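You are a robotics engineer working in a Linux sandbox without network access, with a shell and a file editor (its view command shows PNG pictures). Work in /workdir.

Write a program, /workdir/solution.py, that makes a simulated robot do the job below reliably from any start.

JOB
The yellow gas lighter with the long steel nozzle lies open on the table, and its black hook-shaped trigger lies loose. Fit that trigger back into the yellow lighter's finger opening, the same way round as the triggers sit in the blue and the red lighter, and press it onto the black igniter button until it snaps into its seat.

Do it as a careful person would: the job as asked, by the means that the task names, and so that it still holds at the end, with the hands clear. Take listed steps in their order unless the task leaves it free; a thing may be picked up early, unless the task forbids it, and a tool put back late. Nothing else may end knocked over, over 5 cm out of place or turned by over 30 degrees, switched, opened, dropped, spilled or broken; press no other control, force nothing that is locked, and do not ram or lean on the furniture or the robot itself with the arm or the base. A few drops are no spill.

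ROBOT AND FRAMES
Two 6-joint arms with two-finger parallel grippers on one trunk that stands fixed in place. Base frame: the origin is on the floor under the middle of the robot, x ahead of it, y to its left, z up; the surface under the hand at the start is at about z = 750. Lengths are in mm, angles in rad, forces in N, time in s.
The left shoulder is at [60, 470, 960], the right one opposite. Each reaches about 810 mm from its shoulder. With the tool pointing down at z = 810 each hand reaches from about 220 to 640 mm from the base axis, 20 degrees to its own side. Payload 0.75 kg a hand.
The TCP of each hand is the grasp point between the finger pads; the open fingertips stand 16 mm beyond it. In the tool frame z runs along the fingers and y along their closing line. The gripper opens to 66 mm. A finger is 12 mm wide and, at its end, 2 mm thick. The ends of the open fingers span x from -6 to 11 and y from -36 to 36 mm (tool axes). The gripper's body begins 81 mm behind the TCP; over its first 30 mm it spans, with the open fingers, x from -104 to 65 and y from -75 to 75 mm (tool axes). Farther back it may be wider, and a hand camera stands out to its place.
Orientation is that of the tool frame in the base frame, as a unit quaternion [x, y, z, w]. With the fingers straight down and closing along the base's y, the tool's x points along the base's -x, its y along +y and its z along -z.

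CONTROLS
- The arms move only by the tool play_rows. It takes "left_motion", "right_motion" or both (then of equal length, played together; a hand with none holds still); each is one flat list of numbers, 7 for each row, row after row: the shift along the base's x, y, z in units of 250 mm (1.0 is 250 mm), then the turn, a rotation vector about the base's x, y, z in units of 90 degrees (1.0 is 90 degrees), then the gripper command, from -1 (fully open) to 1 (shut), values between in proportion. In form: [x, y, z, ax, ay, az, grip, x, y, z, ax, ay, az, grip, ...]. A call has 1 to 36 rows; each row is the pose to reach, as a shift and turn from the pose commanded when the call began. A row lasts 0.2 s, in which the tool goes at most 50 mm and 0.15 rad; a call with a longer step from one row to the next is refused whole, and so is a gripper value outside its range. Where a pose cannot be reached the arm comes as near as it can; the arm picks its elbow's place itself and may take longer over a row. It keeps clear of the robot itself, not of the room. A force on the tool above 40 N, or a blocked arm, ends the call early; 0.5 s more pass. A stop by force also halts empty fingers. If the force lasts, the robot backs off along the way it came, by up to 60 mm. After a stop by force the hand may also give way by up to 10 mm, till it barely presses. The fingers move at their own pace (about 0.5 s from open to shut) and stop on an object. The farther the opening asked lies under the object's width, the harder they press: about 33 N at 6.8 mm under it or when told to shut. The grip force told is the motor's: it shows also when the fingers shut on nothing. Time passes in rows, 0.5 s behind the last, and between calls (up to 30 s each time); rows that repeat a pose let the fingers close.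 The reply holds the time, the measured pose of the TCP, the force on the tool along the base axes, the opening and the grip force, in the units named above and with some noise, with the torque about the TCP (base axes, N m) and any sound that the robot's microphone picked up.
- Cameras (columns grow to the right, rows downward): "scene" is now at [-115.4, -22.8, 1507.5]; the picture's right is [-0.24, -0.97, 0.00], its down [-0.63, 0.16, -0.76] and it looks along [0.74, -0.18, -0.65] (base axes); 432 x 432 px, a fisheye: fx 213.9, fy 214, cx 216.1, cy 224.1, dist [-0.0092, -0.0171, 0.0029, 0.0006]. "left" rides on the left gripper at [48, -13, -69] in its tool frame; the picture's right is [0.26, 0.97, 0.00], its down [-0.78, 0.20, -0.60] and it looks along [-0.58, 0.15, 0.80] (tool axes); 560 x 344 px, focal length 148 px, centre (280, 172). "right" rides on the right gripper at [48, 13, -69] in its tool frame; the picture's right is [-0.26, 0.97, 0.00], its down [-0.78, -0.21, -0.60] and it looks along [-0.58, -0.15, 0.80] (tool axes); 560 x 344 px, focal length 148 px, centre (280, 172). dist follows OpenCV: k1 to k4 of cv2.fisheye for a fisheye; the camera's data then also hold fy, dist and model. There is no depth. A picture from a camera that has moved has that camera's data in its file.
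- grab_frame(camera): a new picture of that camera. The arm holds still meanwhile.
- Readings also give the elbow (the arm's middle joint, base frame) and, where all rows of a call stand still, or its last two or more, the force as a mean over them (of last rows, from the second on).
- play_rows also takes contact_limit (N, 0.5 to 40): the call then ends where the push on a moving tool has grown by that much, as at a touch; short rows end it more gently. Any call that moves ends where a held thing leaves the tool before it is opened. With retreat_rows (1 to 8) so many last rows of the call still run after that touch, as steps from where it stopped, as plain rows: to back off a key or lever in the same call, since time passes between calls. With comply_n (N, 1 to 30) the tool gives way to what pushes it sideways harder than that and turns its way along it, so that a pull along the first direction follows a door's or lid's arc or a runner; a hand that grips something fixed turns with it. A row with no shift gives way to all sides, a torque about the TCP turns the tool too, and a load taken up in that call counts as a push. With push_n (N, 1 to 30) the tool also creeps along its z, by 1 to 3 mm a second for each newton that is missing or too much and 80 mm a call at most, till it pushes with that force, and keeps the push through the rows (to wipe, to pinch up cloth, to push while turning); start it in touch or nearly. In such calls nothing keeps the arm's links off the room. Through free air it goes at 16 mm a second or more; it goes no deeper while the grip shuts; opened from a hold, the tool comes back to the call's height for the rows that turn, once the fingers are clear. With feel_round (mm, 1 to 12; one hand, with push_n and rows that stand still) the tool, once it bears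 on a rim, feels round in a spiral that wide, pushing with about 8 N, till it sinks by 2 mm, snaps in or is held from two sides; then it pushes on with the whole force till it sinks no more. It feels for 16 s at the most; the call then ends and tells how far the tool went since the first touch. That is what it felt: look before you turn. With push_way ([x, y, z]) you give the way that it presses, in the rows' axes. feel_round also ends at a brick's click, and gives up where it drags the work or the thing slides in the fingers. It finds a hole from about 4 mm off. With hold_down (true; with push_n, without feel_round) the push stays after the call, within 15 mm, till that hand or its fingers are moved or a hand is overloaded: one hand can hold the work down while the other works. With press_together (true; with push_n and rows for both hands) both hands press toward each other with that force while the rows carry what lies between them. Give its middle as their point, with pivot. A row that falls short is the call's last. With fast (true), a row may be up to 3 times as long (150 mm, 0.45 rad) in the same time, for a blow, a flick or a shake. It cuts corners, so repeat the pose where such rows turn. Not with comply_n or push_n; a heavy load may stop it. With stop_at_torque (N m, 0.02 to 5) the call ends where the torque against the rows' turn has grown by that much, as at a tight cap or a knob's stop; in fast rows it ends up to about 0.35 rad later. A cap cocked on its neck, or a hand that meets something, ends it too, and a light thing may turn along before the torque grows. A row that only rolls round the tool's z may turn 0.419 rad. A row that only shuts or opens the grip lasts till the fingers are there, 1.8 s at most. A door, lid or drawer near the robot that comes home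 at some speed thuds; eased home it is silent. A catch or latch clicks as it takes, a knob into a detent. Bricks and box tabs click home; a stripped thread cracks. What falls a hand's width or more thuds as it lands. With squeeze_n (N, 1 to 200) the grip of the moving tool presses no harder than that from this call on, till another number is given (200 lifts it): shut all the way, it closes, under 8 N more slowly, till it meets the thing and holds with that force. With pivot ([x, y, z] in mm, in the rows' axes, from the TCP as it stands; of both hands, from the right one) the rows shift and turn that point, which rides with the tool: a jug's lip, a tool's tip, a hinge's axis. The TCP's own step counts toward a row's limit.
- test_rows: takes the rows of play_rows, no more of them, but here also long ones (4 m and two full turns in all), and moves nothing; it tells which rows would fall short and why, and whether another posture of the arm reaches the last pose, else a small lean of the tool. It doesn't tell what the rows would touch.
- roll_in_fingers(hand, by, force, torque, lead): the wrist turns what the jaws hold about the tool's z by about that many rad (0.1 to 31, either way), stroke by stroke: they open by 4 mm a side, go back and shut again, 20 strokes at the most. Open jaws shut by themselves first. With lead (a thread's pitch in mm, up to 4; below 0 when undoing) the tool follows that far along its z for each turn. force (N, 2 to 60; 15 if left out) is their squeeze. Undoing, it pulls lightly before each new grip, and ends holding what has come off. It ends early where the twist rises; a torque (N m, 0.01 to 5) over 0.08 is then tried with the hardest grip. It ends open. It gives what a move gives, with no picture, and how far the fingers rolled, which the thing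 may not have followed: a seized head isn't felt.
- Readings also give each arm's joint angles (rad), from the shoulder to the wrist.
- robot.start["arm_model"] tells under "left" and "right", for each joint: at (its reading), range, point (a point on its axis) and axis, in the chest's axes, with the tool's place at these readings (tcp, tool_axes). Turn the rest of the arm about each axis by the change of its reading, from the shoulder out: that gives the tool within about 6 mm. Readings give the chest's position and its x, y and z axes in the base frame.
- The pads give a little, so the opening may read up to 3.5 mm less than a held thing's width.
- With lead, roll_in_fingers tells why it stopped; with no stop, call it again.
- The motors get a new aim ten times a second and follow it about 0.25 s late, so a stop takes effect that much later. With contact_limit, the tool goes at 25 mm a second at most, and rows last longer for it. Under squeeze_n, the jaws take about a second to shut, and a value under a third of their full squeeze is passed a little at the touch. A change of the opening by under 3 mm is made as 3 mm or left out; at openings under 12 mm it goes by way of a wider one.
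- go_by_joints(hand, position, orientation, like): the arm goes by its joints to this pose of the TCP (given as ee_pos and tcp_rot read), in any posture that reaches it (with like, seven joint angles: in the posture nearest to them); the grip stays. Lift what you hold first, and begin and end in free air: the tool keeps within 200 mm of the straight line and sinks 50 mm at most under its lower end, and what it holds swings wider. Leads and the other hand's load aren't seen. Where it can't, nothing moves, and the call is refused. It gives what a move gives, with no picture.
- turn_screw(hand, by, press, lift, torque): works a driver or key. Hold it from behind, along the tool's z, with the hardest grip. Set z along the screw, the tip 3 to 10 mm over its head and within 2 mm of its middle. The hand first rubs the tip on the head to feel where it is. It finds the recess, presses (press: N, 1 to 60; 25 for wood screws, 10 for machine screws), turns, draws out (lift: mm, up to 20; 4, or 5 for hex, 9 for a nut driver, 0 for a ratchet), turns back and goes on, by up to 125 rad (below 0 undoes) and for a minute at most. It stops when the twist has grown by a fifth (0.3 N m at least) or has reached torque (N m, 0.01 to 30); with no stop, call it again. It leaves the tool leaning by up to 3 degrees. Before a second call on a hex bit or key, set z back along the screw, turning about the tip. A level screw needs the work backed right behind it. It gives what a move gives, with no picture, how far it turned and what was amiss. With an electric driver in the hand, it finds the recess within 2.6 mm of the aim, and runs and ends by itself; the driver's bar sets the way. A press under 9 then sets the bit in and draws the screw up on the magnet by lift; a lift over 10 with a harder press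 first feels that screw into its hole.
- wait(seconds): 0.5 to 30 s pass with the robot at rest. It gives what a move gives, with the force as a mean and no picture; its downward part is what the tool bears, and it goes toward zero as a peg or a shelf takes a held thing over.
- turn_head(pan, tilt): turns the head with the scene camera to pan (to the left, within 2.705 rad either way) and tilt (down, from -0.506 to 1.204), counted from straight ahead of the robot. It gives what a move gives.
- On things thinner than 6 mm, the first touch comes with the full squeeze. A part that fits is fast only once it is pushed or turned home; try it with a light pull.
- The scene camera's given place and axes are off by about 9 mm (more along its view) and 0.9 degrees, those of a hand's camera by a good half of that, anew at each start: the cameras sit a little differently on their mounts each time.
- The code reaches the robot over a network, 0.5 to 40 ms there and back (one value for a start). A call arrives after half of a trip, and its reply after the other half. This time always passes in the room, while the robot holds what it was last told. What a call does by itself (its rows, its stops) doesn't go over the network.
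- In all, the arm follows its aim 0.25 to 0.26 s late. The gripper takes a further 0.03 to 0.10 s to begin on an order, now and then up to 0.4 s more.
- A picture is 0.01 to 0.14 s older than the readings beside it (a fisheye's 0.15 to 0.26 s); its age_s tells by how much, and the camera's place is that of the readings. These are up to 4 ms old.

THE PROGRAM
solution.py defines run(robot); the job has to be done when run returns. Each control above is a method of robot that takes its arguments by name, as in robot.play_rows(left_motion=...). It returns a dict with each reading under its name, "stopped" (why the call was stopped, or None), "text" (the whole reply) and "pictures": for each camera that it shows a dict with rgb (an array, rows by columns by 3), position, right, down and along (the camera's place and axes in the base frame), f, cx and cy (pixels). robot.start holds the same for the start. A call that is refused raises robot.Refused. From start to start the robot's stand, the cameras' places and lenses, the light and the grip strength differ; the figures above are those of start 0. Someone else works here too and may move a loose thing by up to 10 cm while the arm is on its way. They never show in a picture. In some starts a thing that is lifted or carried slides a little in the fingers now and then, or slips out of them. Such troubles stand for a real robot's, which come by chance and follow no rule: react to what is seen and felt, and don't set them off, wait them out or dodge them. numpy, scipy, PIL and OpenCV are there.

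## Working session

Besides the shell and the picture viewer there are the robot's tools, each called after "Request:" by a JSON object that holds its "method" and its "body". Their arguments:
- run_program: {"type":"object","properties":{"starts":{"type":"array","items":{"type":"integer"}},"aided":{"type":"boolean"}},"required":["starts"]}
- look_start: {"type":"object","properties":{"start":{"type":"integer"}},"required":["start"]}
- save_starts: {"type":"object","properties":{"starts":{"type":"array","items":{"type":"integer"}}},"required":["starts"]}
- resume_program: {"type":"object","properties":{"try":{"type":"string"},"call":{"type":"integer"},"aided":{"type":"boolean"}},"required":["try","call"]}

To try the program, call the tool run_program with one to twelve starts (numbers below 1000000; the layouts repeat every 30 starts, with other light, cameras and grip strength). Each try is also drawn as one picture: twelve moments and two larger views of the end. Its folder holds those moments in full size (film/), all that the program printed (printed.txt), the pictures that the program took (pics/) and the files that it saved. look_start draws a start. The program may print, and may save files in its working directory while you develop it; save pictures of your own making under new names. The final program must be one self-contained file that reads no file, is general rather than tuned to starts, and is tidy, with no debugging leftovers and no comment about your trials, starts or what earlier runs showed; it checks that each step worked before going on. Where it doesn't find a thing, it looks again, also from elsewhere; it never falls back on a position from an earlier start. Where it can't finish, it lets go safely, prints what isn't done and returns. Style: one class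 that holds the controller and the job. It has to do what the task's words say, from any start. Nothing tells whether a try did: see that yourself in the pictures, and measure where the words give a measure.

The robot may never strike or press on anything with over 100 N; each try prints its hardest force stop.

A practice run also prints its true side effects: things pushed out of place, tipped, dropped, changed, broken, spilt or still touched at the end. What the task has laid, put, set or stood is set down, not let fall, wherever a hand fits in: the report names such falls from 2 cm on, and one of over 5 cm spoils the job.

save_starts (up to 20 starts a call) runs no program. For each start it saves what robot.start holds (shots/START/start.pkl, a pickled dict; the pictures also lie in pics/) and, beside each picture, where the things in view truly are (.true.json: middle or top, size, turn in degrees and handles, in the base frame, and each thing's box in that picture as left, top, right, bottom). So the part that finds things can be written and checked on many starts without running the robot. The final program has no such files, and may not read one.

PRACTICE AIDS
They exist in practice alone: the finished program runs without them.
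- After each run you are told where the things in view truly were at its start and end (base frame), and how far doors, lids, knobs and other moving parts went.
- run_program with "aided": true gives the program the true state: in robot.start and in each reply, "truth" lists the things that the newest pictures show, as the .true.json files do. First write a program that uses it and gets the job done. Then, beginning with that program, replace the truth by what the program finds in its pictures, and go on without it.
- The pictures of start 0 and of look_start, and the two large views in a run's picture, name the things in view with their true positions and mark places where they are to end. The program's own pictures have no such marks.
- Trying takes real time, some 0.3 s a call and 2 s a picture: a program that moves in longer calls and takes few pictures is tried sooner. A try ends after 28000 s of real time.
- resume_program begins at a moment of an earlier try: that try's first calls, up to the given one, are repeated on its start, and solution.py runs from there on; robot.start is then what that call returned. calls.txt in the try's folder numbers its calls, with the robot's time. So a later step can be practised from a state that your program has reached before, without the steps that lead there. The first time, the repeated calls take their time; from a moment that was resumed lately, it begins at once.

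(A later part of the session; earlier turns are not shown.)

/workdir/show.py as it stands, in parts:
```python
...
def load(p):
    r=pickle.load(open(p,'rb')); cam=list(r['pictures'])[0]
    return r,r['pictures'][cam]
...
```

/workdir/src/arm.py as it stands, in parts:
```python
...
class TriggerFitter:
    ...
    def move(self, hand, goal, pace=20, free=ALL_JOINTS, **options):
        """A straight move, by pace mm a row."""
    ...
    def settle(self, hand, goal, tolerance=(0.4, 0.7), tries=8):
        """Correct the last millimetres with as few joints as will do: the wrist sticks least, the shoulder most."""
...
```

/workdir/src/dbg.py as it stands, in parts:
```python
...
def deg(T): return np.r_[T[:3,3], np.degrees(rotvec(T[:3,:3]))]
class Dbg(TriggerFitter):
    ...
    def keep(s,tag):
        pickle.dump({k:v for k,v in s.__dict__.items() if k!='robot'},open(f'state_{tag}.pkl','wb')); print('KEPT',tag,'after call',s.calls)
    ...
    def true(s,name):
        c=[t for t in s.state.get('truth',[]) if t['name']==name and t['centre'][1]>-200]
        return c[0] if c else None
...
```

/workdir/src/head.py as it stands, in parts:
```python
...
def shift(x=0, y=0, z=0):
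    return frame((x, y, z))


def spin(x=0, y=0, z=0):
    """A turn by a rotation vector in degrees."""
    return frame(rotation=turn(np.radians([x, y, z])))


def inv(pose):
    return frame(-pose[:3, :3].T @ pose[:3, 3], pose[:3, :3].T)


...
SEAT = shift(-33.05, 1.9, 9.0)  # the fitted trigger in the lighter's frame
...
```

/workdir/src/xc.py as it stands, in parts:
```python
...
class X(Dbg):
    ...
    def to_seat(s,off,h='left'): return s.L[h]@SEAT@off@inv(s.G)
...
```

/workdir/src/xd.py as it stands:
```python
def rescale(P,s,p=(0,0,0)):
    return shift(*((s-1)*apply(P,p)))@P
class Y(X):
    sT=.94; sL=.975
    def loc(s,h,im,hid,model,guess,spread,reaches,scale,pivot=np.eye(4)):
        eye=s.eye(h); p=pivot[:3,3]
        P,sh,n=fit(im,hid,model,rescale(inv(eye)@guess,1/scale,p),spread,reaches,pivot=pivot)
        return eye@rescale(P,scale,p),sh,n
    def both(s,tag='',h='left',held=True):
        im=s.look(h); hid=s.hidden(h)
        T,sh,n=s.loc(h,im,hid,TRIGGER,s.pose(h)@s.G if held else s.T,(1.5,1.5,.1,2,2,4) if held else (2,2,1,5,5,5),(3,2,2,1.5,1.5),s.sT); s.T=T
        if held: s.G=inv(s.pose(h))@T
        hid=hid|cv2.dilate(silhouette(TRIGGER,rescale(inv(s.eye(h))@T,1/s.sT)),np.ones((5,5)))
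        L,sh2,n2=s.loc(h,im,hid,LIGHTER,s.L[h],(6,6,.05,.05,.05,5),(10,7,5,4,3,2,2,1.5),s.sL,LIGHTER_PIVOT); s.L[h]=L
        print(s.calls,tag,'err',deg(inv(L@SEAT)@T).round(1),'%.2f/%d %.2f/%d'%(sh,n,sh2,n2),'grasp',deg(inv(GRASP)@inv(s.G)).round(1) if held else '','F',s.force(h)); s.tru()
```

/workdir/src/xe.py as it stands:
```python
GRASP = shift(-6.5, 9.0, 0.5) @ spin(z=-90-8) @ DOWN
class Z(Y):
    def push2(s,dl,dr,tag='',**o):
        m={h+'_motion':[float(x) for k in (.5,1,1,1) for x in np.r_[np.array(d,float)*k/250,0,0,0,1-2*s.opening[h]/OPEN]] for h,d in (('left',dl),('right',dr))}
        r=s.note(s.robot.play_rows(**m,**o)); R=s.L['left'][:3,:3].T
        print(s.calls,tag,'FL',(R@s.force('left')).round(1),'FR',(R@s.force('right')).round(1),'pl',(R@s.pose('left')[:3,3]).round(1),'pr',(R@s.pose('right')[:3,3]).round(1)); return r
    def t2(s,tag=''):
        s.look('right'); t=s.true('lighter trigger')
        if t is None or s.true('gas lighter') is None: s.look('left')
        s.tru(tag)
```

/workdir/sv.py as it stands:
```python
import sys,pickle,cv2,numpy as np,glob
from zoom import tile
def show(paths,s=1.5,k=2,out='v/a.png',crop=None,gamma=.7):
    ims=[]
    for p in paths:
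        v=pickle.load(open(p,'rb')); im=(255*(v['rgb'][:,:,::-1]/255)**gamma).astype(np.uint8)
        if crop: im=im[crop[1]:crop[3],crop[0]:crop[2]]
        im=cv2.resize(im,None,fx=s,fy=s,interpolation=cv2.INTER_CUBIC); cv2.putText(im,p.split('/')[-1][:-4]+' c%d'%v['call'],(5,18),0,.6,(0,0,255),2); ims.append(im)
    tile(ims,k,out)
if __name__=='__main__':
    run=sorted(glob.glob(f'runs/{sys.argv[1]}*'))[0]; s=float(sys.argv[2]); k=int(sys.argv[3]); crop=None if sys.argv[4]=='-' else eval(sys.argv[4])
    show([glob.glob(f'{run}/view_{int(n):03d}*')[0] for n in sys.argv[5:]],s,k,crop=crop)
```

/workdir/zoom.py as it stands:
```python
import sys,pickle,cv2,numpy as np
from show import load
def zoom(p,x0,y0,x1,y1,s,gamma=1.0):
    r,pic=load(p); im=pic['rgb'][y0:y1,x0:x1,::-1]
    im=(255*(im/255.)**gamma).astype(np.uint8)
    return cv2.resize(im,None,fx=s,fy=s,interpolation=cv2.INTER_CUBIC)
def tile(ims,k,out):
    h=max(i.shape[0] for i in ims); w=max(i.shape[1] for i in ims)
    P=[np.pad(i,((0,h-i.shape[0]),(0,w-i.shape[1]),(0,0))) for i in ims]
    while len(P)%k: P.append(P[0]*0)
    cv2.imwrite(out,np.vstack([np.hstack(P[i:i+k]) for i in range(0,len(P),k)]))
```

View /workdir/runs/032_start0/film.png

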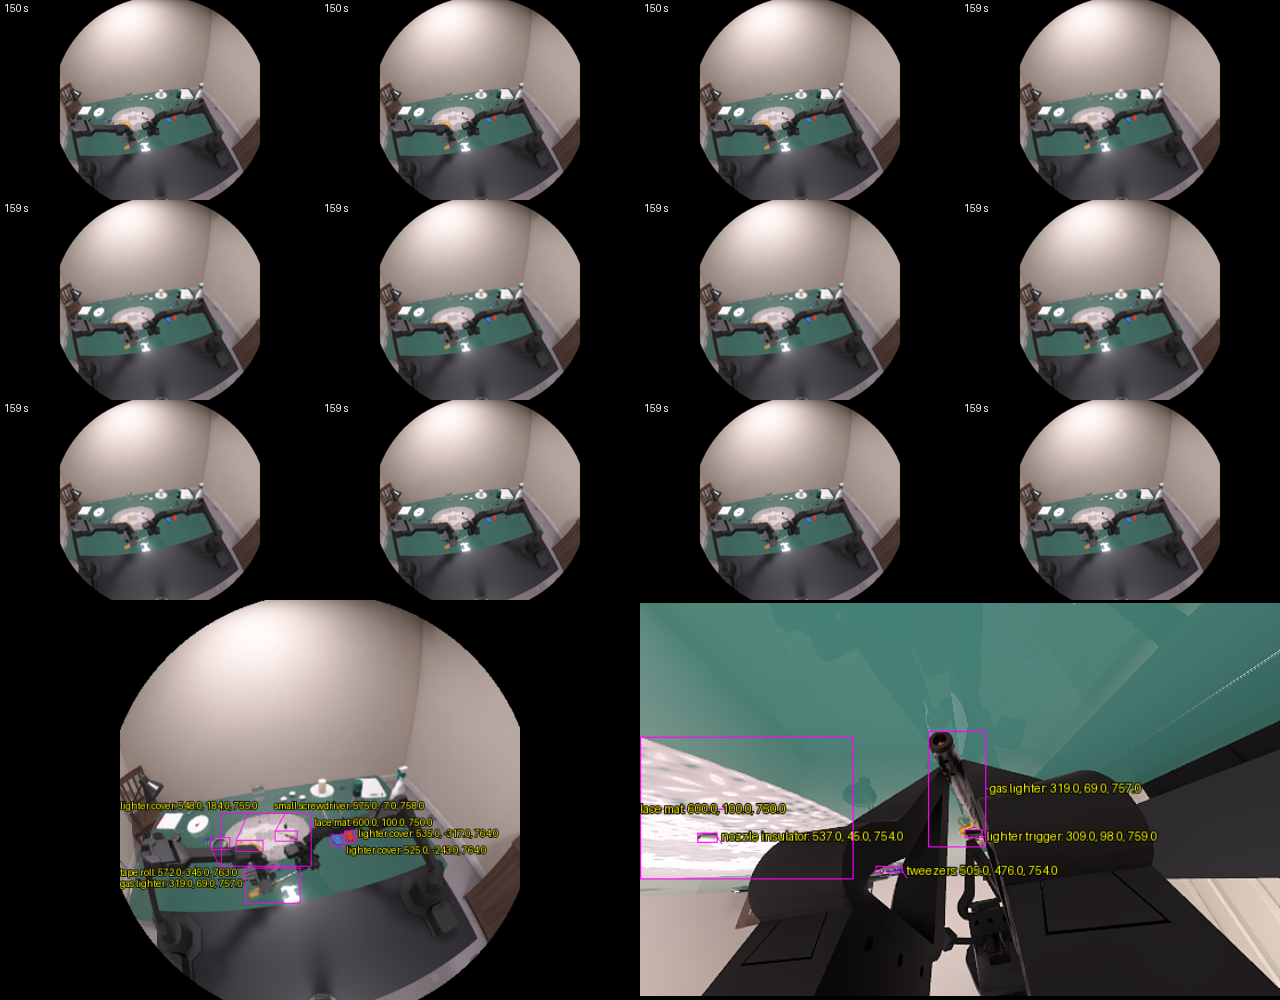

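```bash
cd /workdir; python3 - <<'EOF'
import json,glob,pickle
for f in glob.glob('shots/0/pics/*.true.json')[:3]:
    d=json.load(open(f))
    d=d if isinstance(d,list) else d.get('things',d)
    for t in d:
        if 'lighter' in t['name'] or 'wire' in t['name'] or 'hose' in t['name']: print(f[-20:],t)
    print()
EOF
```

```text
/000_scene.true.json {'name': 'yellow lighter igniter button', 'centre': [277.0, 111.0, 759.0], 'moves': 'slides', 'axis': [-1.0, 0.0, 0.0], 'now': -0.0, 'shut_open': [0.0, 4.0]}
/000_scene.true.json {'name': 'lighter trigger', 'centre': [385.0, 13.0, 754.0], 'size': [28.0, 45.0, 8.0], 'yaw': -90.0, 'tilt': 0, 'foot_top_z': [750.0, 758.0]}
/000_scene.true.json {'name': 'ignition wire', 'centre': [305.0, 108.0, 761.0], 'corners': [[334.0, 99.0, 761.0], [315.0, 116.0, 760.0], [276.0, 95.0, 761.0], [276.0, 95.0, 761.0]], 'top_z': 762.0}
/000_scene.true.json {'name': 'gas lighter', 'centre': [331.0, 105.0, 757.0], 'size': [270.0, 44.0, 15.0], 'yaw': 0.0, 'tilt': 0, 'foot_top_z': [750.0, 765.0], 'box': [152, 275, 169, 332]}
/000_scene.true.json {'name': 'gas hose', 'centre': [298.0, 105.0, 756.0], 'corners': [[334.0, 101.0, 759.0], [334.0, 101.0, 759.0], [259.0, 96.0, 759.0], [259.0, 96.0, 759.0]], 'top_z': 760.0}
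/000_scene.true.json {'name': 'yellow lighter gas lever', 'centre': [266.0, 101.0, 761.0], 'moves': 'slides', 'axis': [-1.0, 0.0, 0.0], 'now': -0.0, 'shut_open': [0.0, 4.0]}
/000_scene.true.json {'name': 'lighter cover', 'centre': [548.0, 184.0, 755.0], 'size': [157.0, 44.0, 9.0], 'yaw': 58.0, 'tilt': 180, 'foot_top_z': [751.0, 760.0], 'box': [125, 259, 154, 274]}
/000_scene.true.json {'name': 'lighter cover', 'centre': [525.0, -243.0, 764.0], 'size': [157.0, 44.0, 9.0], 'yaw': 3.0, 'tilt': 0, 'foot_top_z': [759.0, 768.0], 'box': [224, 243, 240, 265]}
/000_scene.true.json {'name': 'lighter trigger', 'centre': [548.0, -239.0, 759.0], 'size': [28.0, 44.0, 8.0], 'yaw': -90.0, 'tilt': 0, 'foot_top_z': [755.0, 763.0]}
/000_scene.true.json {'name': 'gas lighter', 'centre': [581.0, -240.0, 757.0], 'size': [270.0, 44.0, 15.0], 'yaw': 3.0, 'tilt': 0, 'foot_top_z': [750.0, 765.0]}
/000_scene.true.json {'name': 'lighter collar', 'centre': [640.0, -16.0, 759.0], 'size': [32.0, 19.0, 16.0], 'yaw': -174.0, 'tilt': 180, 'foot_top_z': [751.0, 767.0]}

/000_right.true.json {'name': 'yellow lighter igniter button', 'centre': [277.0, 111.0, 759.0], 'moves': 'slides', 'axis': [-1.0, 0.0, 0.0], 'now': -0.0, 'shut_open': [0.0, 4.0], 'box': [379, 8, 385, 18]}
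/000_right.true.json {'name': 'lighter trigger', 'centre': [385.0, 13.0, 754.0], 'size': [28.0, 45.0, 8.0], 'yaw': -90.0, 'tilt': 0, 'foot_top_z': [750.0, 758.0], 'box': [312, 93, 327, 117]}
/000_right.true.json {'name': 'ignition wire', 'centre': [305.0, 108.0, 761.0], 'corners': [[334.0, 99.0, 761.0], [315.0, 116.0, 760.0], [276.0, 95.0, 761.0], [276.0, 95.0, 761.0]], 'top_z': 762.0, 'box': [369, 16, 384, 59]}
/000_right.true.json {'name': 'gas lighter', 'centre': [331.0, 105.0, 757.0], 'size': [270.0, 44.0, 15.0], 'yaw': 0.0, 'tilt': 0, 'foot_top_z': [750.0, 765.0], 'box': [360, 0, 393, 126]}
/000_right.true.json {'name': 'gas hose', 'centre': [298.0, 105.0, 756.0], 'corners': [[334.0, 101.0, 759.0], [334.0, 101.0, 759.0], [259.0, 96.0, 759.0], [259.0, 96.0, 759.0]], 'top_z': 760.0, 'box': [370, 3, 381, 58]}
/000_right.true.json {'name': 'yellow lighter gas lever', 'centre': [266.0, 101.0, 761.0], 'moves': 'slides', 'axis': [-1.0, 0.0, 0.0], 'now': -0.0, 'shut_open': [0.0, 4.0], 'box': [371, 0, 380, 12]}
/000_right.true.json {'name': 'lighter cover', 'centre': [548.0, 184.0, 755.0], 'size': [157.0, 44.0, 9.0], 'yaw': 58.0, 'tilt': 180, 'foot_top_z': [751.0, 760.0]}
/000_right.true.json {'name': 'lighter cover', 'centre': [525.0, -243.0, 764.0], 'size': [157.0, 44.0, 9.0], 'yaw': 3.0, 'tilt': 0, 'foot_top_z': [759.0, 768.0], 'box': [227, 172, 242, 199]}
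/000_right.true.json {'name': 'lighter trigger', 'centre': [548.0, -239.0, 759.0], 'size': [28.0, 44.0, 8.0], 'yaw': -90.0, 'tilt': 0, 'foot_top_z': [755.0, 763.0], 'box': [229, 183, 239, 193]}
/000_right.true.json {'name': 'gas lighter', 'centre': [581.0, -240.0, 757.0], 'size': [270.0, 44.0, 15.0], 'yaw': 3.0, 'tilt': 0, 'foot_top_z': [750.0, 765.0], 'box': [210, 157, 255, 223]}
/000_right.true.json {'name': 'lighter collar', 'centre': [640.0, -16.0, 759.0], 'size': [32.0, 19.0, 16.0], 'yaw': -174.0, 'tilt': 180, 'foot_top_z': [751.0, 767.0], 'box': [313, 191, 320, 201]}

s/000_left.true.json {'name': 'yellow lighter igniter button', 'centre': [277.0, 111.0, 759.0], 'moves': 'slides', 'axis': [-1.0, 0.0, 0.0], 'now': -0.0, 'shut_open': [0.0, 4.0]}
s/000_left.true.json {'name': 'lighter trigger', 'centre': [385.0, 13.0, 754.0], 'size': [28.0, 45.0, 8.0], 'yaw': -90.0, 'tilt': 0, 'foot_top_z': [750.0, 758.0], 'box': [90, 8, 115, 46]}
s/000_left.true.json {'name': 'ignition wire', 'centre': [305.0, 108.0, 761.0], 'corners': [[334.0, 99.0, 761.0], [315.0, 116.0, 760.0], [276.0, 95.0, 761.0], [276.0, 95.0, 761.0]], 'top_z': 762.0}
s/000_left.true.json {'name': 'gas lighter', 'centre': [331.0, 105.0, 757.0], 'size': [270.0, 44.0, 15.0], 'yaw': 0.0, 'tilt': 0, 'foot_top_z': [750.0, 765.0], 'box': [148, 0, 174, 102]}
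s/000_left.true.json {'name': 'gas hose', 'centre': [298.0, 105.0, 756.0], 'corners': [[334.0, 101.0, 759.0], [334.0, 101.0, 759.0], [259.0, 96.0, 759.0], [259.0, 96.0, 759.0]], 'top_z': 760.0}
s/000_left.true.json {'name': 'yellow lighter gas lever', 'centre': [266.0, 101.0, 761.0], 'moves': 'slides', 'axis': [-1.0, 0.0, 0.0], 'now': -0.0, 'shut_open': [0.0, 4.0]}
s/000_left.true.json {'name': 'lighter cover', 'centre': [548.0, 184.0, 755.0], 'size': [157.0, 44.0, 9.0], 'yaw': 58.0, 'tilt': 180, 'foot_top_z': [751.0, 760.0], 'box': [183, 118, 244, 167]}
s/000_left.true.json {'name': 'lighter cover', 'centre': [525.0, -243.0, 764.0], 'size': [157.0, 44.0, 9.0], 'yaw': 3.0, 'tilt': 0, 'foot_top_z': [759.0, 768.0], 'box': [0, 100, 5, 117]}
s/000_left.true.json {'name': 'lighter trigger', 'centre': [548.0, -239.0, 759.0], 'size': [28.0, 44.0, 8.0], 'yaw': -90.0, 'tilt': 0, 'foot_top_z': [755.0, 763.0]}
s/000_left.true.json {'name': 'gas lighter', 'centre': [581.0, -240.0, 757.0], 'size': [270.0, 44.0, 15.0], 'yaw': 3.0, 'tilt': 0, 'foot_top_z': [750.0, 765.0], 'box': [0, 97, 16, 128]}
s/000_left.true.json {'name': 'lighter collar', 'centre': [640.0, -16.0, 759.0], 'size': [32.0, 19.0, 16.0], 'yaw': -174.0, 'tilt': 180, 'foot_top_z': [751.0, 767.0]}
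```

```bash
cd /workdir; ls runs/032_start0/view*; rm -f v/a.png; python3 - <<'EOF'
import glob
from sv import show
v=sorted(glob.glob('runs/032_start0/view*left*'))[-1]
show([v],6,1,crop=(200,90,400,230))
EOF
```

```text
runs/032_start0/view_053_left.pkl
runs/032_start0/view_054_left.pkl
runs/032_start0/view_055_left.pkl
runs/032_start0/view_056_left.pkl
runs/032_start0/view_057_left.pkl
runs/032_start0/view_058_left.pkl
runs/032_start0/view_059_right.pkl
```

View /workdir/v/a.png

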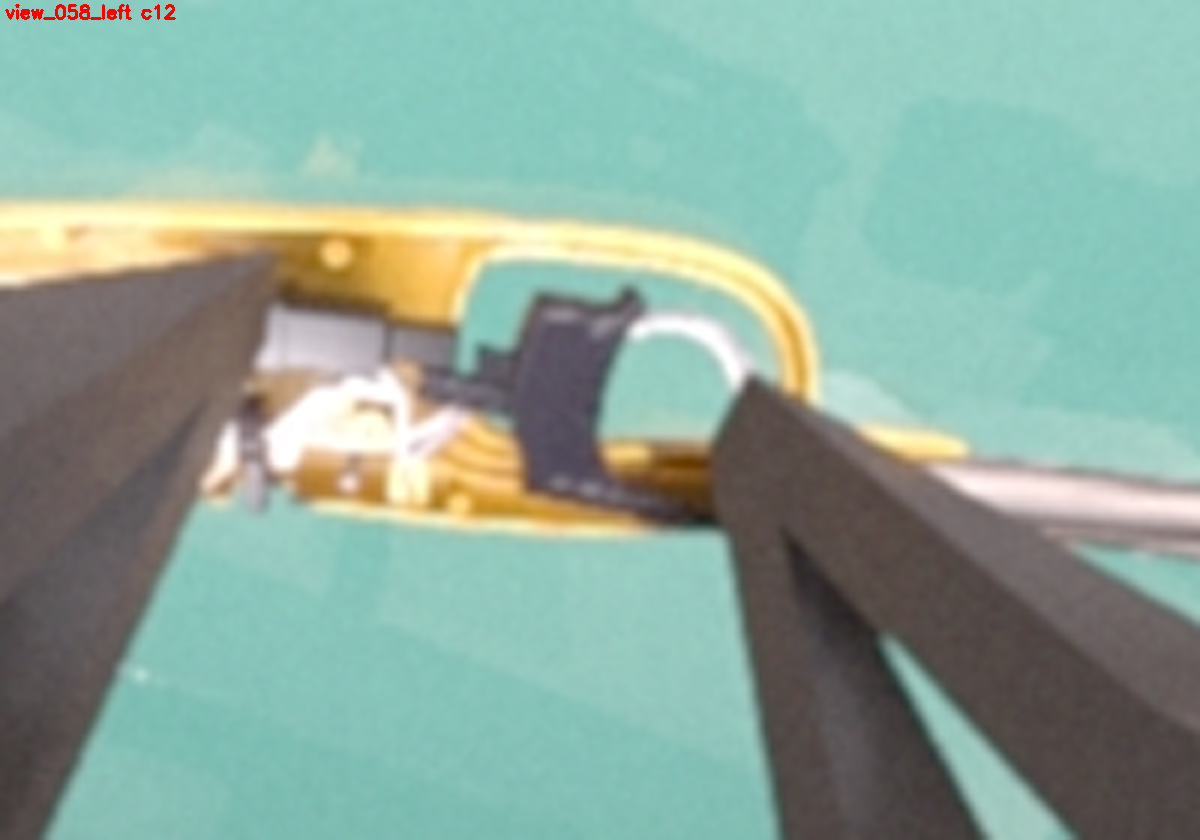

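```bash
cd /workdir; for r in 016 017 018 019 020 021 022 023; do echo == $r; grep -E "TRUE|TEXT|btn" runs/${r}_start0/printed.txt | cut -c1-170 | tail -14; done | head -120
```

```text
== 016
== 017
   seat err [ 2.13 -0.06 13.96  2.94  2.47  2.24] 0.84/107 grasp [ 0.15 -0.59  0.53  0.63  0.19 -1.22] true (array([-31.,   1.,  15.]), -102.0, 5) btn -0.0
   seat err [ 1.91  1.2  11.32  0.69  0.15  2.05] 0.83/108 grasp [ 0.18 -0.71  0.43  1.05  0.34 -1.04] true (array([-31.,   2.,  12.]), -102.0, 2) btn -0.0
   TRUE  rel [-31.   2.  12.] yaw -1.2999999999999972 tilt 2 [765.0, 774.0] L [331.0, 105.0, 757.0] 0.0 0 btn -0.0 gas -0.0
   seat err [ 2.08  0.62  6.48 -0.47 -0.44  1.8 ] 0.77/99 grasp [ 0.14 -0.66  0.43  0.8   0.2  -1.15] true (array([-31.,   2.,   8.]), -102.0, 1) btn -0.0
   TRUE  rel [-31.   2.   8.] yaw -1.2999999999999972 tilt 1 [761.0, 769.0] L [331.0, 105.0, 757.0] 0.0 0 btn -0.0 gas -0.0
   seat err [ 0.9   0.87  3.21  0.65 -1.34  1.17] 0.69/90 grasp [ 0.27 -0.97  0.06  2.72  0.56 -0.69] true (array([-32.,   3.,   5.]), -102.0, 1) btn -0.0
   TRUE  rel [-31.9   3.6   5. ] yaw -2.299999999999997 tilt 1 [758.0, 766.0] L [333.0, 104.0, 757.0] 1.0 0 btn -0.0 gas -0.0
   TRUE  rel [-32.   3.   3.] yaw -1.2999999999999972 tilt 4 [755.0, 766.0] L [333.0, 102.0, 757.0] 0.0 0 btn -0.0 gas -0.0
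   TRUE  rel [-32.2   1.8   4. ] yaw -0.29999999999999716 tilt 4 [755.0, 766.0] L [334.0, 95.0, 757.0] -4.0 0 btn -0.0 gas -0.0
   TRUE  rel [-31.1   1.4   2. ] yaw -8.299999999999997 tilt 6 [753.0, 766.0] L [334.0, 95.0, 757.0] -3.0 0 btn -0.0 gas -0.0
== 018
   call 21 TEXT ["right joints allow a turn about the tool's z of: [4.014, -2.094]", 'stops so far: 1, the hardest at 40 N', 'stopped in row 3 (right hand): the force on 
== 019
   TRUE  rel [-33.1   1.3   2. ] yaw -3.299999999999997 tilt 5 [753.0, 765.0] L [331.0, 97.0, 757.0] -3.0 0 btn 1.0 gas 1.1
   TRUE closed rel [-31.1   1.4   2. ] yaw -8.299999999999997 tilt 6 [754.0, 764.0] L [330.0, 97.0, 757.0] -3.0 0 btn -0.0 gas -0.0
   TRUE  rel [-31.1   1.4   2. ] yaw -8.299999999999997 tilt 6 [754.0, 764.0] L [330.0, 97.0, 757.0] -3.0 0 btn -0.0 gas -0.0
   TRUE  rel [-31.1   1.4   2. ] yaw -8.299999999999997 tilt 6 [754.0, 764.0] L [330.0, 97.0, 757.0] -3.0 0 btn -0.0 gas -0.0
   TRUE  rel [-33.2   2.3   2. ] yaw -1.2999999999999972 tilt 6 [753.0, 765.0] L [328.0, 97.0, 757.0] -3.0 0 btn -0.0 gas -0.0
   TRUE  rel [-33.2   1.7   2. ] yaw -2.299999999999997 tilt 6 [753.0, 765.0] L [328.0, 97.0, 757.0] -4.0 0 btn 0.1 gas 0.0
   TRUE  rel [-34.3   1.4   1. ] yaw -2.299999999999997 tilt 5 [754.0, 765.0] L [328.0, 96.0, 758.0] -6.0 0 btn 1.2 gas 1.2
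   TRUE closed rel [-32.3   2.2   2. ] yaw -3.299999999999997 tilt 6 [753.0, 765.0] L [327.0, 97.0, 757.0] -5.0 0 btn -0.0 gas -0.0
   TRUE  rel [-32.3   2.2   2. ] yaw -3.299999999999997 tilt 6 [753.0, 765.0] L [327.0, 97.0, 757.0] -5.0 0 btn -0.0 gas -0.0
   TRUE  rel [-32.3   2.2   2. ] yaw -3.299999999999997 tilt 6 [753.0, 765.0] L [327.0, 97.0, 757.0] -5.0 0 btn -0.0 gas -0.0
   TRUE  rel [-32.3   1.6   2. ] yaw -2.299999999999997 tilt 6 [754.0, 764.0] L [326.0, 97.0, 757.0] -6.0 0 btn -0.0 gas -0.0
   TRUE  rel [-33.5   1.3   2. ] yaw -1.2999999999999972 tilt 6 [753.0, 765.0] L [326.0, 97.0, 757.0] -8.0 0 btn 0.4 gas 0.3
   TRUE  rel [-33.5   0.8   1. ] yaw -2.299999999999997 tilt 7 [753.0, 765.0] L [325.0, 98.0, 758.0] -9.0 0 btn 1.0 gas 1.0
   TRUE closed rel [-31.4   1.7   2. ] yaw -4.299999999999997 tilt 6 [754.0, 764.0] L [323.0, 100.0, 757.0] -6.0 0 btn -0.0 gas -0.0
== 020
   TRUE  rel [-32.  -5.  22.] yaw -0.29999999999999716 tilt 4 [773.0, 785.0] L [331.0, 105.0, 757.0] 0.0 0 btn -0.0 gas -0.0
== 021
   TRUE  rel [-34.    0.8   1. ] yaw -3.299999999999997 tilt 5 [754.0, 765.0] L [332.0, 98.0, 758.0] -2.0 0 btn 1.2 gas 1.3
   call 24 TEXT ["left joints allow a turn about the tool's z of: [2.443, -3.491]", 'heard: click'] None
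   TRUE  rel [-37.    0.7   1. ] yaw -3.299999999999997 tilt 5 [753.0, 765.0] L [334.0, 98.0, 758.0] -2.0 1 btn 4.0 gas 4.0
   TRUE  rel [-37.1   1.1   1. ] yaw -2.299999999999997 tilt 5 [753.0, 765.0] L [334.0, 97.0, 758.0] -3.0 1 btn 4.0 gas 4.0
   TRUE  rel [-37.1   1.1   1. ] yaw -2.299999999999997 tilt 5 [753.0, 765.0] L [334.0, 97.0, 758.0] -3.0 1 btn 4.0 gas 4.0
   TRUE  rel [-37.1   1.1   1. ] yaw -3.299999999999997 tilt 5 [753.0, 765.0] L [334.0, 97.0, 758.0] -3.0 1 btn 4.0 gas 4.0
   TRUE  rel [-37.1   1.1   1. ] yaw -3.299999999999997 tilt 5 [753.0, 765.0] L [335.0, 97.0, 758.0] -3.0 1 btn 4.0 gas 4.0
   TRUE  rel [-37.1   0.4   2. ] yaw -2.299999999999997 tilt 5 [753.0, 765.0] L [335.0, 96.0, 757.0] -4.0 0 btn 4.0 gas 4.0
   TRUE  rel [-36.1   0.5   2. ] yaw -2.299999999999997 tilt 6 [753.0, 765.0] L [335.0, 96.0, 757.0] -4.0 0 btn 4.0 gas 4.0
   TRUE  rel [-36.1   0.5   2. ] yaw -2.299999999999997 tilt 6 [753.0, 765.0] L [335.0, 96.0, 757.0] -4.0 0 btn 4.0 gas 4.0
   TRUE  rel [-37.1   0.4   1. ] yaw -2.299999999999997 tilt 6 [753.0, 765.0] L [335.0, 96.0, 758.0] -4.0 0 btn 4.0 gas 4.0
   TRUE  rel [-36.1   0.5   1. ] yaw -2.299999999999997 tilt 6 [753.0, 765.0] L [334.0, 97.0, 758.0] -4.0 1 btn 4.0 gas 4.0
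   TRUE  rel [-37.1   0.4   2. ] yaw -2.299999999999997 tilt 5 [754.0, 766.0] L [334.0, 99.0, 758.0] -4.0 1 btn 4.0 gas 4.0
   TRUE closed rel [-31.   1.   2.] yaw -8.299999999999997 tilt 5 [754.0, 765.0] L [324.0, 99.0, 758.0] 0.0 2 btn -0.0 gas -0.0
== 022
   TRUE  rel [-31.   1.   2.] yaw -7.299999999999997 tilt 6 [753.0, 766.0] L [332.0, 99.0, 757.0] 0.0 0 btn -0.0 gas -0.0
   TRUE  rel [-31.   1.   0.] yaw -7.299999999999997 tilt 13 [750.0, 765.0] L [332.0, 99.0, 757.0] 0.0 0 btn -0.0 gas -0.0
   TRUE  rel [-32.   1.   0.] yaw -6.299999999999997 tilt 15 [749.0, 766.0] L [333.0, 98.0, 757.0] 0.0 0 btn -0.0 gas -0.0
   TRUE  rel [-31.   0.   0.] yaw -6.299999999999997 tilt 13 [749.0, 765.0] L [333.0, 98.0, 757.0] 0.0 0 btn -0.0 gas -0.0
   TRUE  rel [-33.3 -10.6   3. ] yaw -43.3 tilt 19 [748.0, 772.0] L [335.0, 93.0, 757.0] 6.0 0 btn None gas None
   TRUE  rel [-33.4 -11.6   4. ] yaw -43.3 tilt 20 [748.0, 773.0] L [335.0, 93.0, 757.0] 6.0 0 btn None gas None
   TRUE  rel [-33.5 -12.6   4. ] yaw -43.3 tilt 20 [748.0, 773.0] L [335.0, 93.0, 757.0] 6.0 0 btn None gas None
   TRUE  rel [-33.5 -12.6   4. ] yaw -43.3 tilt 20 [748.0, 774.0] L [335.0, 93.0, 757.0] 6.0 0 btn None gas None
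   TRUE  rel [-33.5 -12.6   4. ] yaw -43.3 tilt 20 [748.0, 774.0] L [335.0, 93.0, 757.0] 6.0 0 btn None gas None
   TRUE  rel [-33.5 -12.6   4. ] yaw -43.3 tilt 20 [748.0, 774.0] L [335.0, 93.0, 757.0] 6.0 0 btn None gas None
   TRUE up rel [-32.4 -11.7   4. ] yaw -42.3 tilt 20 [748.0, 773.0] L [334.0, 93.0, 757.0] 6.0 0 btn None gas None
== 023
   call 15 TEXT ["left joints allow a turn about the tool's z of: [2.443, -3.491]", 'heard: click'] None
   TRUE  rel [-36.2   1.5   2. ] yaw -1.2999999999999972 tilt 5 [754.0, 765.0] L [333.0, 98.0, 758.0] -4.0 1 btn 3.4 gas 3.3
   TRUE  rel [-36.2   1.5   2. ] yaw -1.2999999999999972 tilt 5 [754.0, 765.0] L [333.0, 98.0, 758.0] -4.0 1 btn 3.4 gas 3.3
   TRUE  rel [-32.1   1.9   2. ] yaw -2.299999999999997 tilt 7 [752.0, 766.0] L [331.0, 98.0, 757.0] -2.0 2 btn -0.0 gas -0.0
   TRUE  rel [-32.    1.7   2. ] yaw -2.299999999999997 tilt 8 [753.0, 765.0] L [331.0, 99.0, 757.0] 3.0 2 btn -0.0 gas -0.0
   TRUE  rel [-31.    1.1   2. ] yaw -7.299999999999997 tilt 8 [753.0, 765.0] L [328.0, 99.0, 757.0] 2.0 2 btn -0.0 gas -0.0
   TRUE up rel [-31.    1.6   2. ] yaw -8.299999999999997 tilt 6 [753.0, 765.0] L [328.0, 99.0, 757.0] 3.0 0 btn -0.0 gas -0.0
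   TRUE  rel [-31.    1.6   2. ] yaw -8.299999999999997 tilt 6 [753.0, 765.0] L [328.0, 99.0, 757.0] 3.0 0 btn -0.0 gas None
   TRUE  rel [-31.    1.6   2. ] yaw -8.299999999999997 tilt 6 [753.0, 765.0] L [328.0, 99.0, 757.0] 3.0 0 btn None gas None
   TRUE  rel [-30.    0.6   2. ] yaw -11.299999999999997 tilt 11 [750.0, 768.0] L [328.0, 99.0, 757.0] 3.0 0 btn None gas None
   TRUE gripped rel [-30.1   0.1   1. ] yaw -8.299999999999997 tilt 13 [749.0, 767.0] L [331.0, 101.0, 757.0] 4.0 0 btn None gas None
   TRUE lift rel [-31.    1.2   2. ] yaw -8.299999999999997 tilt 12 [752.0, 769.0] L [331.0, 102.0, 758.0] 4.0 5 btn None gas None
   TRUE lift rel [-31.1   0.2   8. ] yaw -8.299999999999997 tilt 12 [756.0, 774.0] L [331.0, 103.0, 757.0] 4.0 0 btn -0.0 gas None
   TRUE lift rel [-31.1   0.2  12. ] yaw -8.299999999999997 tilt 12 [761.0, 778.0] L [331.0, 103.0, 757.0] 4.0 0 btn -0.0 gas -0.0
```

```bash
cd /workdir/src; cat >> xe.py <<'EOF'
    def err(s): return deg(inv(s.L['left']@SEAT)@s.T)
    def step(s,dx,y,z,rx=0,tag='',gain=.8):
        e=s.err(); R=s.L['left'][:3,:3]
        d=np.array([dx,np.clip(gain*(y-e[1]),-2,2),np.clip(gain*(z-e[2]),-2,2)]); s.push2(R@d,R@(rx,0,0),f'{tag} {d.round(1)}'); s.both()
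EOF
cat > x17.py <<'EOF'
def run(robot):
    c=Z(robot,'/workdir/runs/030_start0/state_x6.pkl'); h='left'; r='right'; c.calls=0; c.verbose=False
    c.both()
    for k in range(7): c.step(-1.3,-1.8,.3)
    c.keep('a')
    for k in range(10): c.step(-1.5,-1.8,.3,1.5)
    c.keep('b')
EOF
cd ..; ./mk.sh head.py arm.py dbg.py xc.py xd.py xe.py x17.py
```

```text
(no output)
```

Request:
{"method": "resume_program", "body": {"try": "030_start0", "call": 145, "aided": true}}

```text
start 0: the program ran to its end; ended at 151 s after 35 calls; force stops 0; side effects: lighter was pushed out of place; lighter is still touched; lighter trigger is still touched; picture: runs/033_start0/film.png
truly, at the start (base frame, mm): yellow lighter igniter button middle [277.0, 111.0, 759.0], slid to -0.0 (shut 0.0, open 4.0); lighter trigger middle [385.0, 13.0, 754.0], turned -90.0 degrees; ignition wire middle [305.0, 108.0, 761.0]; gas lighter middle [331.0, 105.0, 757.0], turned 0.0 degrees; gas hose middle [298.0, 105.0, 756.0]; yellow lighter gas lever middle [266.0, 101.0, 761.0], slid to -0.0 (shut 0.0, open 4.0); tape roll middle [572.0, 345.0, 763.0], turned -70.0 degrees; lighter cover middle [548.0, 184.0, 755.0], turned 58.0 degrees; small screwdriver middle [575.0, -7.0, 758.0], turned 51.0 degrees; tweezers middle [505.0, 476.0, 754.0], turned -8.0 degrees; lighter cover middle [525.0, -243.0, 764.0], turned 3.0 degrees; lighter trigger middle [548.0, -239.0, 759.0], turned -90.0 degrees; gas lighter middle [581.0, -240.0, 757.0], turned 3.0 degrees; pliers middle [498.0, 562.0, 758.0], turned -22.0 degrees; tape tile middle [635.0, 425.0, 751.0], turned -82.0 degrees; lighter collar middle [640.0, -16.0, 759.0], turned -174.0 degrees
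truly, at the end (base frame, mm): lighter trigger middle [305.0, 101.0, 761.0], turned -172.0 degrees; gas lighter middle [314.0, 69.0, 758.0], turned -70.0 degrees; ignition wire middle [307.0, 95.0, 758.0]; small screwdriver middle [575.0, -7.0, 758.0], turned 51.0 degrees; nozzle insulator middle [537.0, 45.0, 754.0], turned -62.0 degrees; lighter cover middle [548.0, 184.0, 755.0], turned 58.0 degrees; lighter cover middle [525.0, -243.0, 764.0], turned 3.0 degrees; lace mat middle [600.0, 100.0, 750.0], its own corners [[476.0, 273.0, 750.0], [476.0, -73.0, 750.0], [724.0, -74.0, 750.0], [724.0, 273.0, 750.0]], 100% lying open; lighter cover middle [535.0, -317.0, 764.0], turned -4.0 degrees; tape roll middle [572.0, 345.0, 763.0], turned -70.0 degrees; tweezers middle [505.0, 476.0, 754.0], turned -8.0 degrees
truly, parts that move: yellow lighter igniter button slides from 0 (shut) to 4 (open) mm: -0 at the start, -0 to -0 on the way, -0 at the end; yellow lighter gas lever slides from 0 (shut) to 4 (open) mm: -0 at the start, -0 to -0 on the way, -0 at the end
as None
22  [-1.5  0.  -0.2] FL [20.1  3.4 -8.6] FR [-12.2  11.4   0.9] pl [  2.4 338.2 761.5] pr [152.8 317.2 755.2]
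23  err [ 0.2 -1.7  0.8  0.5 -0.6 -0.1] 0.00/0 0.82/60 grasp [ 1.6 -0.6 -0.5  0.7  0.5 -0. ] F [ 10.2 -17.7  -8.6]
   TRUE  rel [-32.6   1.2   2. ] yaw -1.2999999999999972 tilt 1 [756.0, 765.0] L [317.0, 70.0, 758.0] -70.0 1 btn None gas None
24  [-1.5 -0.1 -0.4] FL [24.4  3.6 -7.3] FR [-14.3  13.6  -0.3] pl [  2.3 338.1 762. ] pr [152.9 316.5 755. ]
25  err [-0.  -1.6  1.3  0.5 -0.7  0.1] 0.00/0 0.78/57 grasp [ 1.6 -0.6 -0.5  0.7  0.5 -0. ] F [ 11.8 -21.6  -7.3]
   TRUE  rel [-32.6   1.2   2. ] yaw -1.2999999999999972 tilt 1 [756.0, 765.0] L [317.0, 70.0, 759.0] -70.0 1 btn None gas None
26  [-1.5 -0.2 -0.8] FL [25.6  3.5 -7.3] FR [-16.6  14.4  -0.3] pl [  0.8 337.9 762.2] pr [151.4 316.4 754.8]
27  err [-0.3 -1.5  1.5  0.5 -1.   0.2] 0.00/0 0.74/55 grasp [ 1.6 -0.6 -0.5  0.7  0.5 -0. ] F [ 12.1 -22.8  -7.3]
   TRUE  rel [-33.5   1.5   2. ] yaw -1.2999999999999972 tilt 1 [756.0, 765.0] L [317.0, 70.0, 759.0] -70.0 1 btn None gas None
28  [-1.5 -0.2 -1. ] FL [26.9  3.3 -7.5] FR [-17.4  14.6   0.4] pl [  0.  337.1 762.6] pr [150.7 316.4 754.9]
29  err [-0.2 -1.4  1.9  0.6 -1.2 -0.1] 0.00/0 0.79/60 grasp [ 1.6 -0.6 -0.5  0.7  0.5 -0. ] F [ 12.3 -24.2  -7.5]
   TRUE  rel [-33.5   1.5   2. ] yaw -1.2999999999999972 tilt 2 [757.0, 766.0] L [316.0, 70.0, 759.0] -70.0 1 btn None gas None
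30  [-1.5 -0.3 -1.3] FL [28.5  2.7 -6.1] FR [-18.4  15.   -0.7] pl [  1.6 336.8 762.5] pr [152.2 315.  754.7]
31  err [-0.1 -1.4  1.9  0.7 -1.7  0. ] 0.00/0 0.81/62 grasp [ 1.6 -0.6 -0.5  0.7  0.5 -0. ] F [ 12.4 -25.8  -6.1]
   TRUE  rel [-33.5   1.5   2. ] yaw -1.2999999999999972 tilt 2 [757.0, 766.0] L [316.0, 69.0, 759.0] -70.0 1 btn None gas None
32  [-1.5 -0.3 -1.3] FL [29.   3.2 -6.2] FR [-20.5  16.9  -1.7] pl [  0.5 336.5 762.8] pr [150.8 314.5 754.2]
33  err [-0.2 -1.2  2.2  0.7 -1.8  0.1] 0.00/0 0.79/62 grasp [ 1.6 -0.6 -0.5  0.7  0.5 -0. ] F [ 13.  -26.1  -6.2]
   TRUE  rel [-33.5   1.5   3. ] yaw -1.2999999999999972 tilt 2 [757.0, 767.0] L [315.0, 69.0, 759.0] -70.0 2 btn None gas None
34  [-1.5 -0.5 -1.5] FL [30.3  1.9 -6. ] FR [-22.5  17.9  -0.9] pl [  0.2 335.6 762.3] pr [150.9 313.5 753.7]
35  err [-0.2 -1.5  1.8  0.7 -2.3  0.2] 0.00/0 0.74/58 grasp [ 1.6 -0.6 -0.5  0.7  0.5 -0. ] F [ 12.1 -27.8  -6. ]
   TRUE  rel [-33.1   2.5   3. ] yaw -1.2999999999999972 tilt 3 [756.0, 766.0] L [314.0, 69.0, 758.0] -70.0 2 btn None gas None
KEPT b after call 35
```

```bash
cd /workdir; cat > pp.py <<'EOF'
import sys,re,glob
t=open(sorted(glob.glob(f'runs/{sys.argv[1]}*'))[int(sys.argv[2]) if len(sys.argv)>2 else 0]+'/printed.txt').read()
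t=re.sub(r'(\d+\.\d\d)\d+',lambda m:'%.1f'%float(m.group(0)),t)
t=re.sub(r'grasp \[[^]]*\] F \[[^]]*\]\n  ','',t); t=re.sub(r' 0.00/0','',t); t=re.sub(r'(\d)\.0\b',r'\1',t); t=re.sub(r' +',' ',t)
print(t)
EOF
python3 pp.py 033 | head -24
```

```text
1 err [ 6.3 -1. 0.4 0.6 -0.4 0.1] 0.90/44 TRUE rel [-26.8 2.3 3. ] yaw -1.3 tilt 2 [755, 764] L [321, 67, 757] -70 0 btn None gas None
2 [-1.3 -0.6 -0. ] FL [ 9.7 3.2 -0.4] FR [ 1.3 -0.7 2.9] pl [ 12.7 341.2 760.7] pr [156.6 319.6 755.4]
3 err [ 6. -1.2 -0. 0.7 -0.5 0.1] 0.84/42 TRUE rel [-26.8 2.3 2. ] yaw -1.3 tilt 3 [755, 764] L [321, 67, 757] -70 0 btn None gas None
4 [-1.3 -0.5 0.3] FL [12.7 4.7 -0.3] FR [ 1. -1. 3.4] pl [ 11.8 341.4 759.9] pr [156.3 319.8 755.4]
5 err [ 5.8 -1.2 -0.8 0.7 -0.6 0. ] 0.83/38 TRUE rel [-26.8 2.3 2. ] yaw -1.3 tilt 1 [754, 763] L [321, 67, 757] -70 0 btn None gas None
6 [-1.3 -0.5 0.9] FL [18.2 6.1 -1.3] FR [-0.1 -0.9 3.6] pl [ 11.3 341.3 759.8] pr [156. 319.8 755.3]
7 err [ 5.4 -1.3 -0.9 0.8 -0.6 -0. ] 0.80/40 TRUE rel [-28.1 1.7 2. ] yaw -1.3 tilt 1 [754, 763] L [321, 67, 757] -70 0 btn None gas None
8 [-1.3 -0.4 1. ] FL [17.3 4.2 -2. ] FR [-2.2 3.9 1.3] pl [ 9.6 340.4 760. ] pr [156.1 319.5 755.3]
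9 err [ 3.9 -1.6 -0.7 0.7 -0.5 -0.1] 0.80/48 TRUE rel [-29. 2.1 2. ] yaw -1.3 tilt 1 [754, 763] L [320, 67, 757] -70 0 btn None gas None
10 [-1.3 -0.1 0.8] FL [16.1 4.3 -3.4] FR [-1.8 3.7 1. ] pl [ 7.4 339.9 760. ] pr [156.2 319.2 755.2]
11 err [ 1.5 -2.2 -0.7 0.6 -0.4 -0. ] 0.75/51 TRUE rel [-32.2 2.1 2. ] yaw -1.3 tilt 1 [754, 763] L [320, 67, 757] -70 0 btn None gas None
12 [-1.3 0.3 0.8] FL [14.7 4.2 -5.3] FR [-1.8 2.5 1.5] pl [ 6.5 339.9 760.1] pr [155.9 319.4 755.1]
13 err [ 1. -2.2 -0.6 0.6 -0.4 0. ] 0.78/54 TRUE rel [-32.6 1.2 2. ] yaw -1.3 tilt 1 [754, 763] L [320, 67, 757] -70 0 btn None gas None
14 [-1.3 0.4 0.8] FL [17.4 3.3 -4.8] FR [-2. 0.9 1.3] pl [ 4.9 338.9 760. ] pr [154.8 318.7 755.2]
15 err [ 0.5 -2.3 -0.7 0.5 -0.3 0. ] 0.78/57 TRUE rel [-32.6 1.2 2. ] yaw -1.3 tilt 1 [754, 763] L [319, 68, 757] -70 0 btn None gas None
KEPT a after call 15
16 [-1.5 0.4 0.8] FL [19.4 3.4 -5.7] FR [-3. 2.5 0.9] pl [ 3.3 338.8 760.4] pr [153.5 318.4 754.9]
17 err [ 0.4 -2.1 -0.3 0.5 -0.3 -0. ] 0.79/56 TRUE rel [-32.6 1.2 1. ] yaw -1.3 tilt 1 [755, 763] L [319, 69, 758] -70 1 btn None gas None
18 [-1.5 0.2 0.5] FL [20.6 2.5 -6.9] FR [-7.2 8. -0.6] pl [ 3.2 338.7 760.9] pr [153.4 318.2 755.1]
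19 err [ 0.3 -1.9 0.2 0.6 -0.4 -0.1] 0.83/60 TRUE rel [-33.5 1.5 1. ] yaw -1.3 tilt 1 [755, 764] L [318, 69, 758] -70 1 btn None gas None
20 [-1.5 0.1 0.1] FL [21.4 2.5 -7.4] FR [-10.8 12.1 -0.1] pl [ 3.1 338.2 761.3] pr [153.3 317.2 755.3]
21 err [ 0.2 -1.8 0.6 0.4 -0.5 -0. ] 0.78/57 TRUE rel [-32.6 1.2 2. ] yaw -1.3 tilt 1 [756, 764] L [318, 70, 758] -70 1 btn None gas None
22 [-1.5 0. -0.2] FL [20.1 3.4 -8.6] FR [-12.2 11.4 0.9] pl [ 2.4 338.2 761.5] pr [152.8 317.2 755.2]
23 err [ 0.2 -1.7 0.8 0.5 -0.6 -0.1] 0.82/60 TRUE rel [-32.6 1.2 2. ] yaw -1.3 tilt 1 [756, 765] L [317, 70, 758] -70 1 btn None gas None
```

```bash
cd /workdir/src; cat >> xe.py <<'EOF'
    def down(s,x,y,dz,tag='',gain=.8):
        e=s.err(); R=s.L['left'][:3,:3]
        d=np.array([np.clip(gain*(x-e[0]),-2,2),np.clip(gain*(y-e[1]),-2,2),dz]); s.push2(R@d,(0,0,0),f'{tag} {d.round(1)}'); s.both()
EOF
cat > x18.py <<'EOF'
def run(robot):
    c=Z(robot,'/workdir/runs/030_start0/state_x6.pkl'); h='left'; r='right'; c.calls=0; c.verbose=False
    c.both()
    c.move(h,c.to_seat(shift(5,-1,9)@spin(z=1)),4); c.both()
    for k in range(2): ok=c.settle(h,c.to_seat(shift(1,-1,7)@spin(z=1))); c.both(f'{ok}')
    c.keep('top')
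    for k in range(18): c.down(1,-1,-2)
    c.keep('b')
EOF
cd ..; ./mk.sh head.py arm.py dbg.py xc.py xd.py xe.py x18.py
```

```text
(no output)
```

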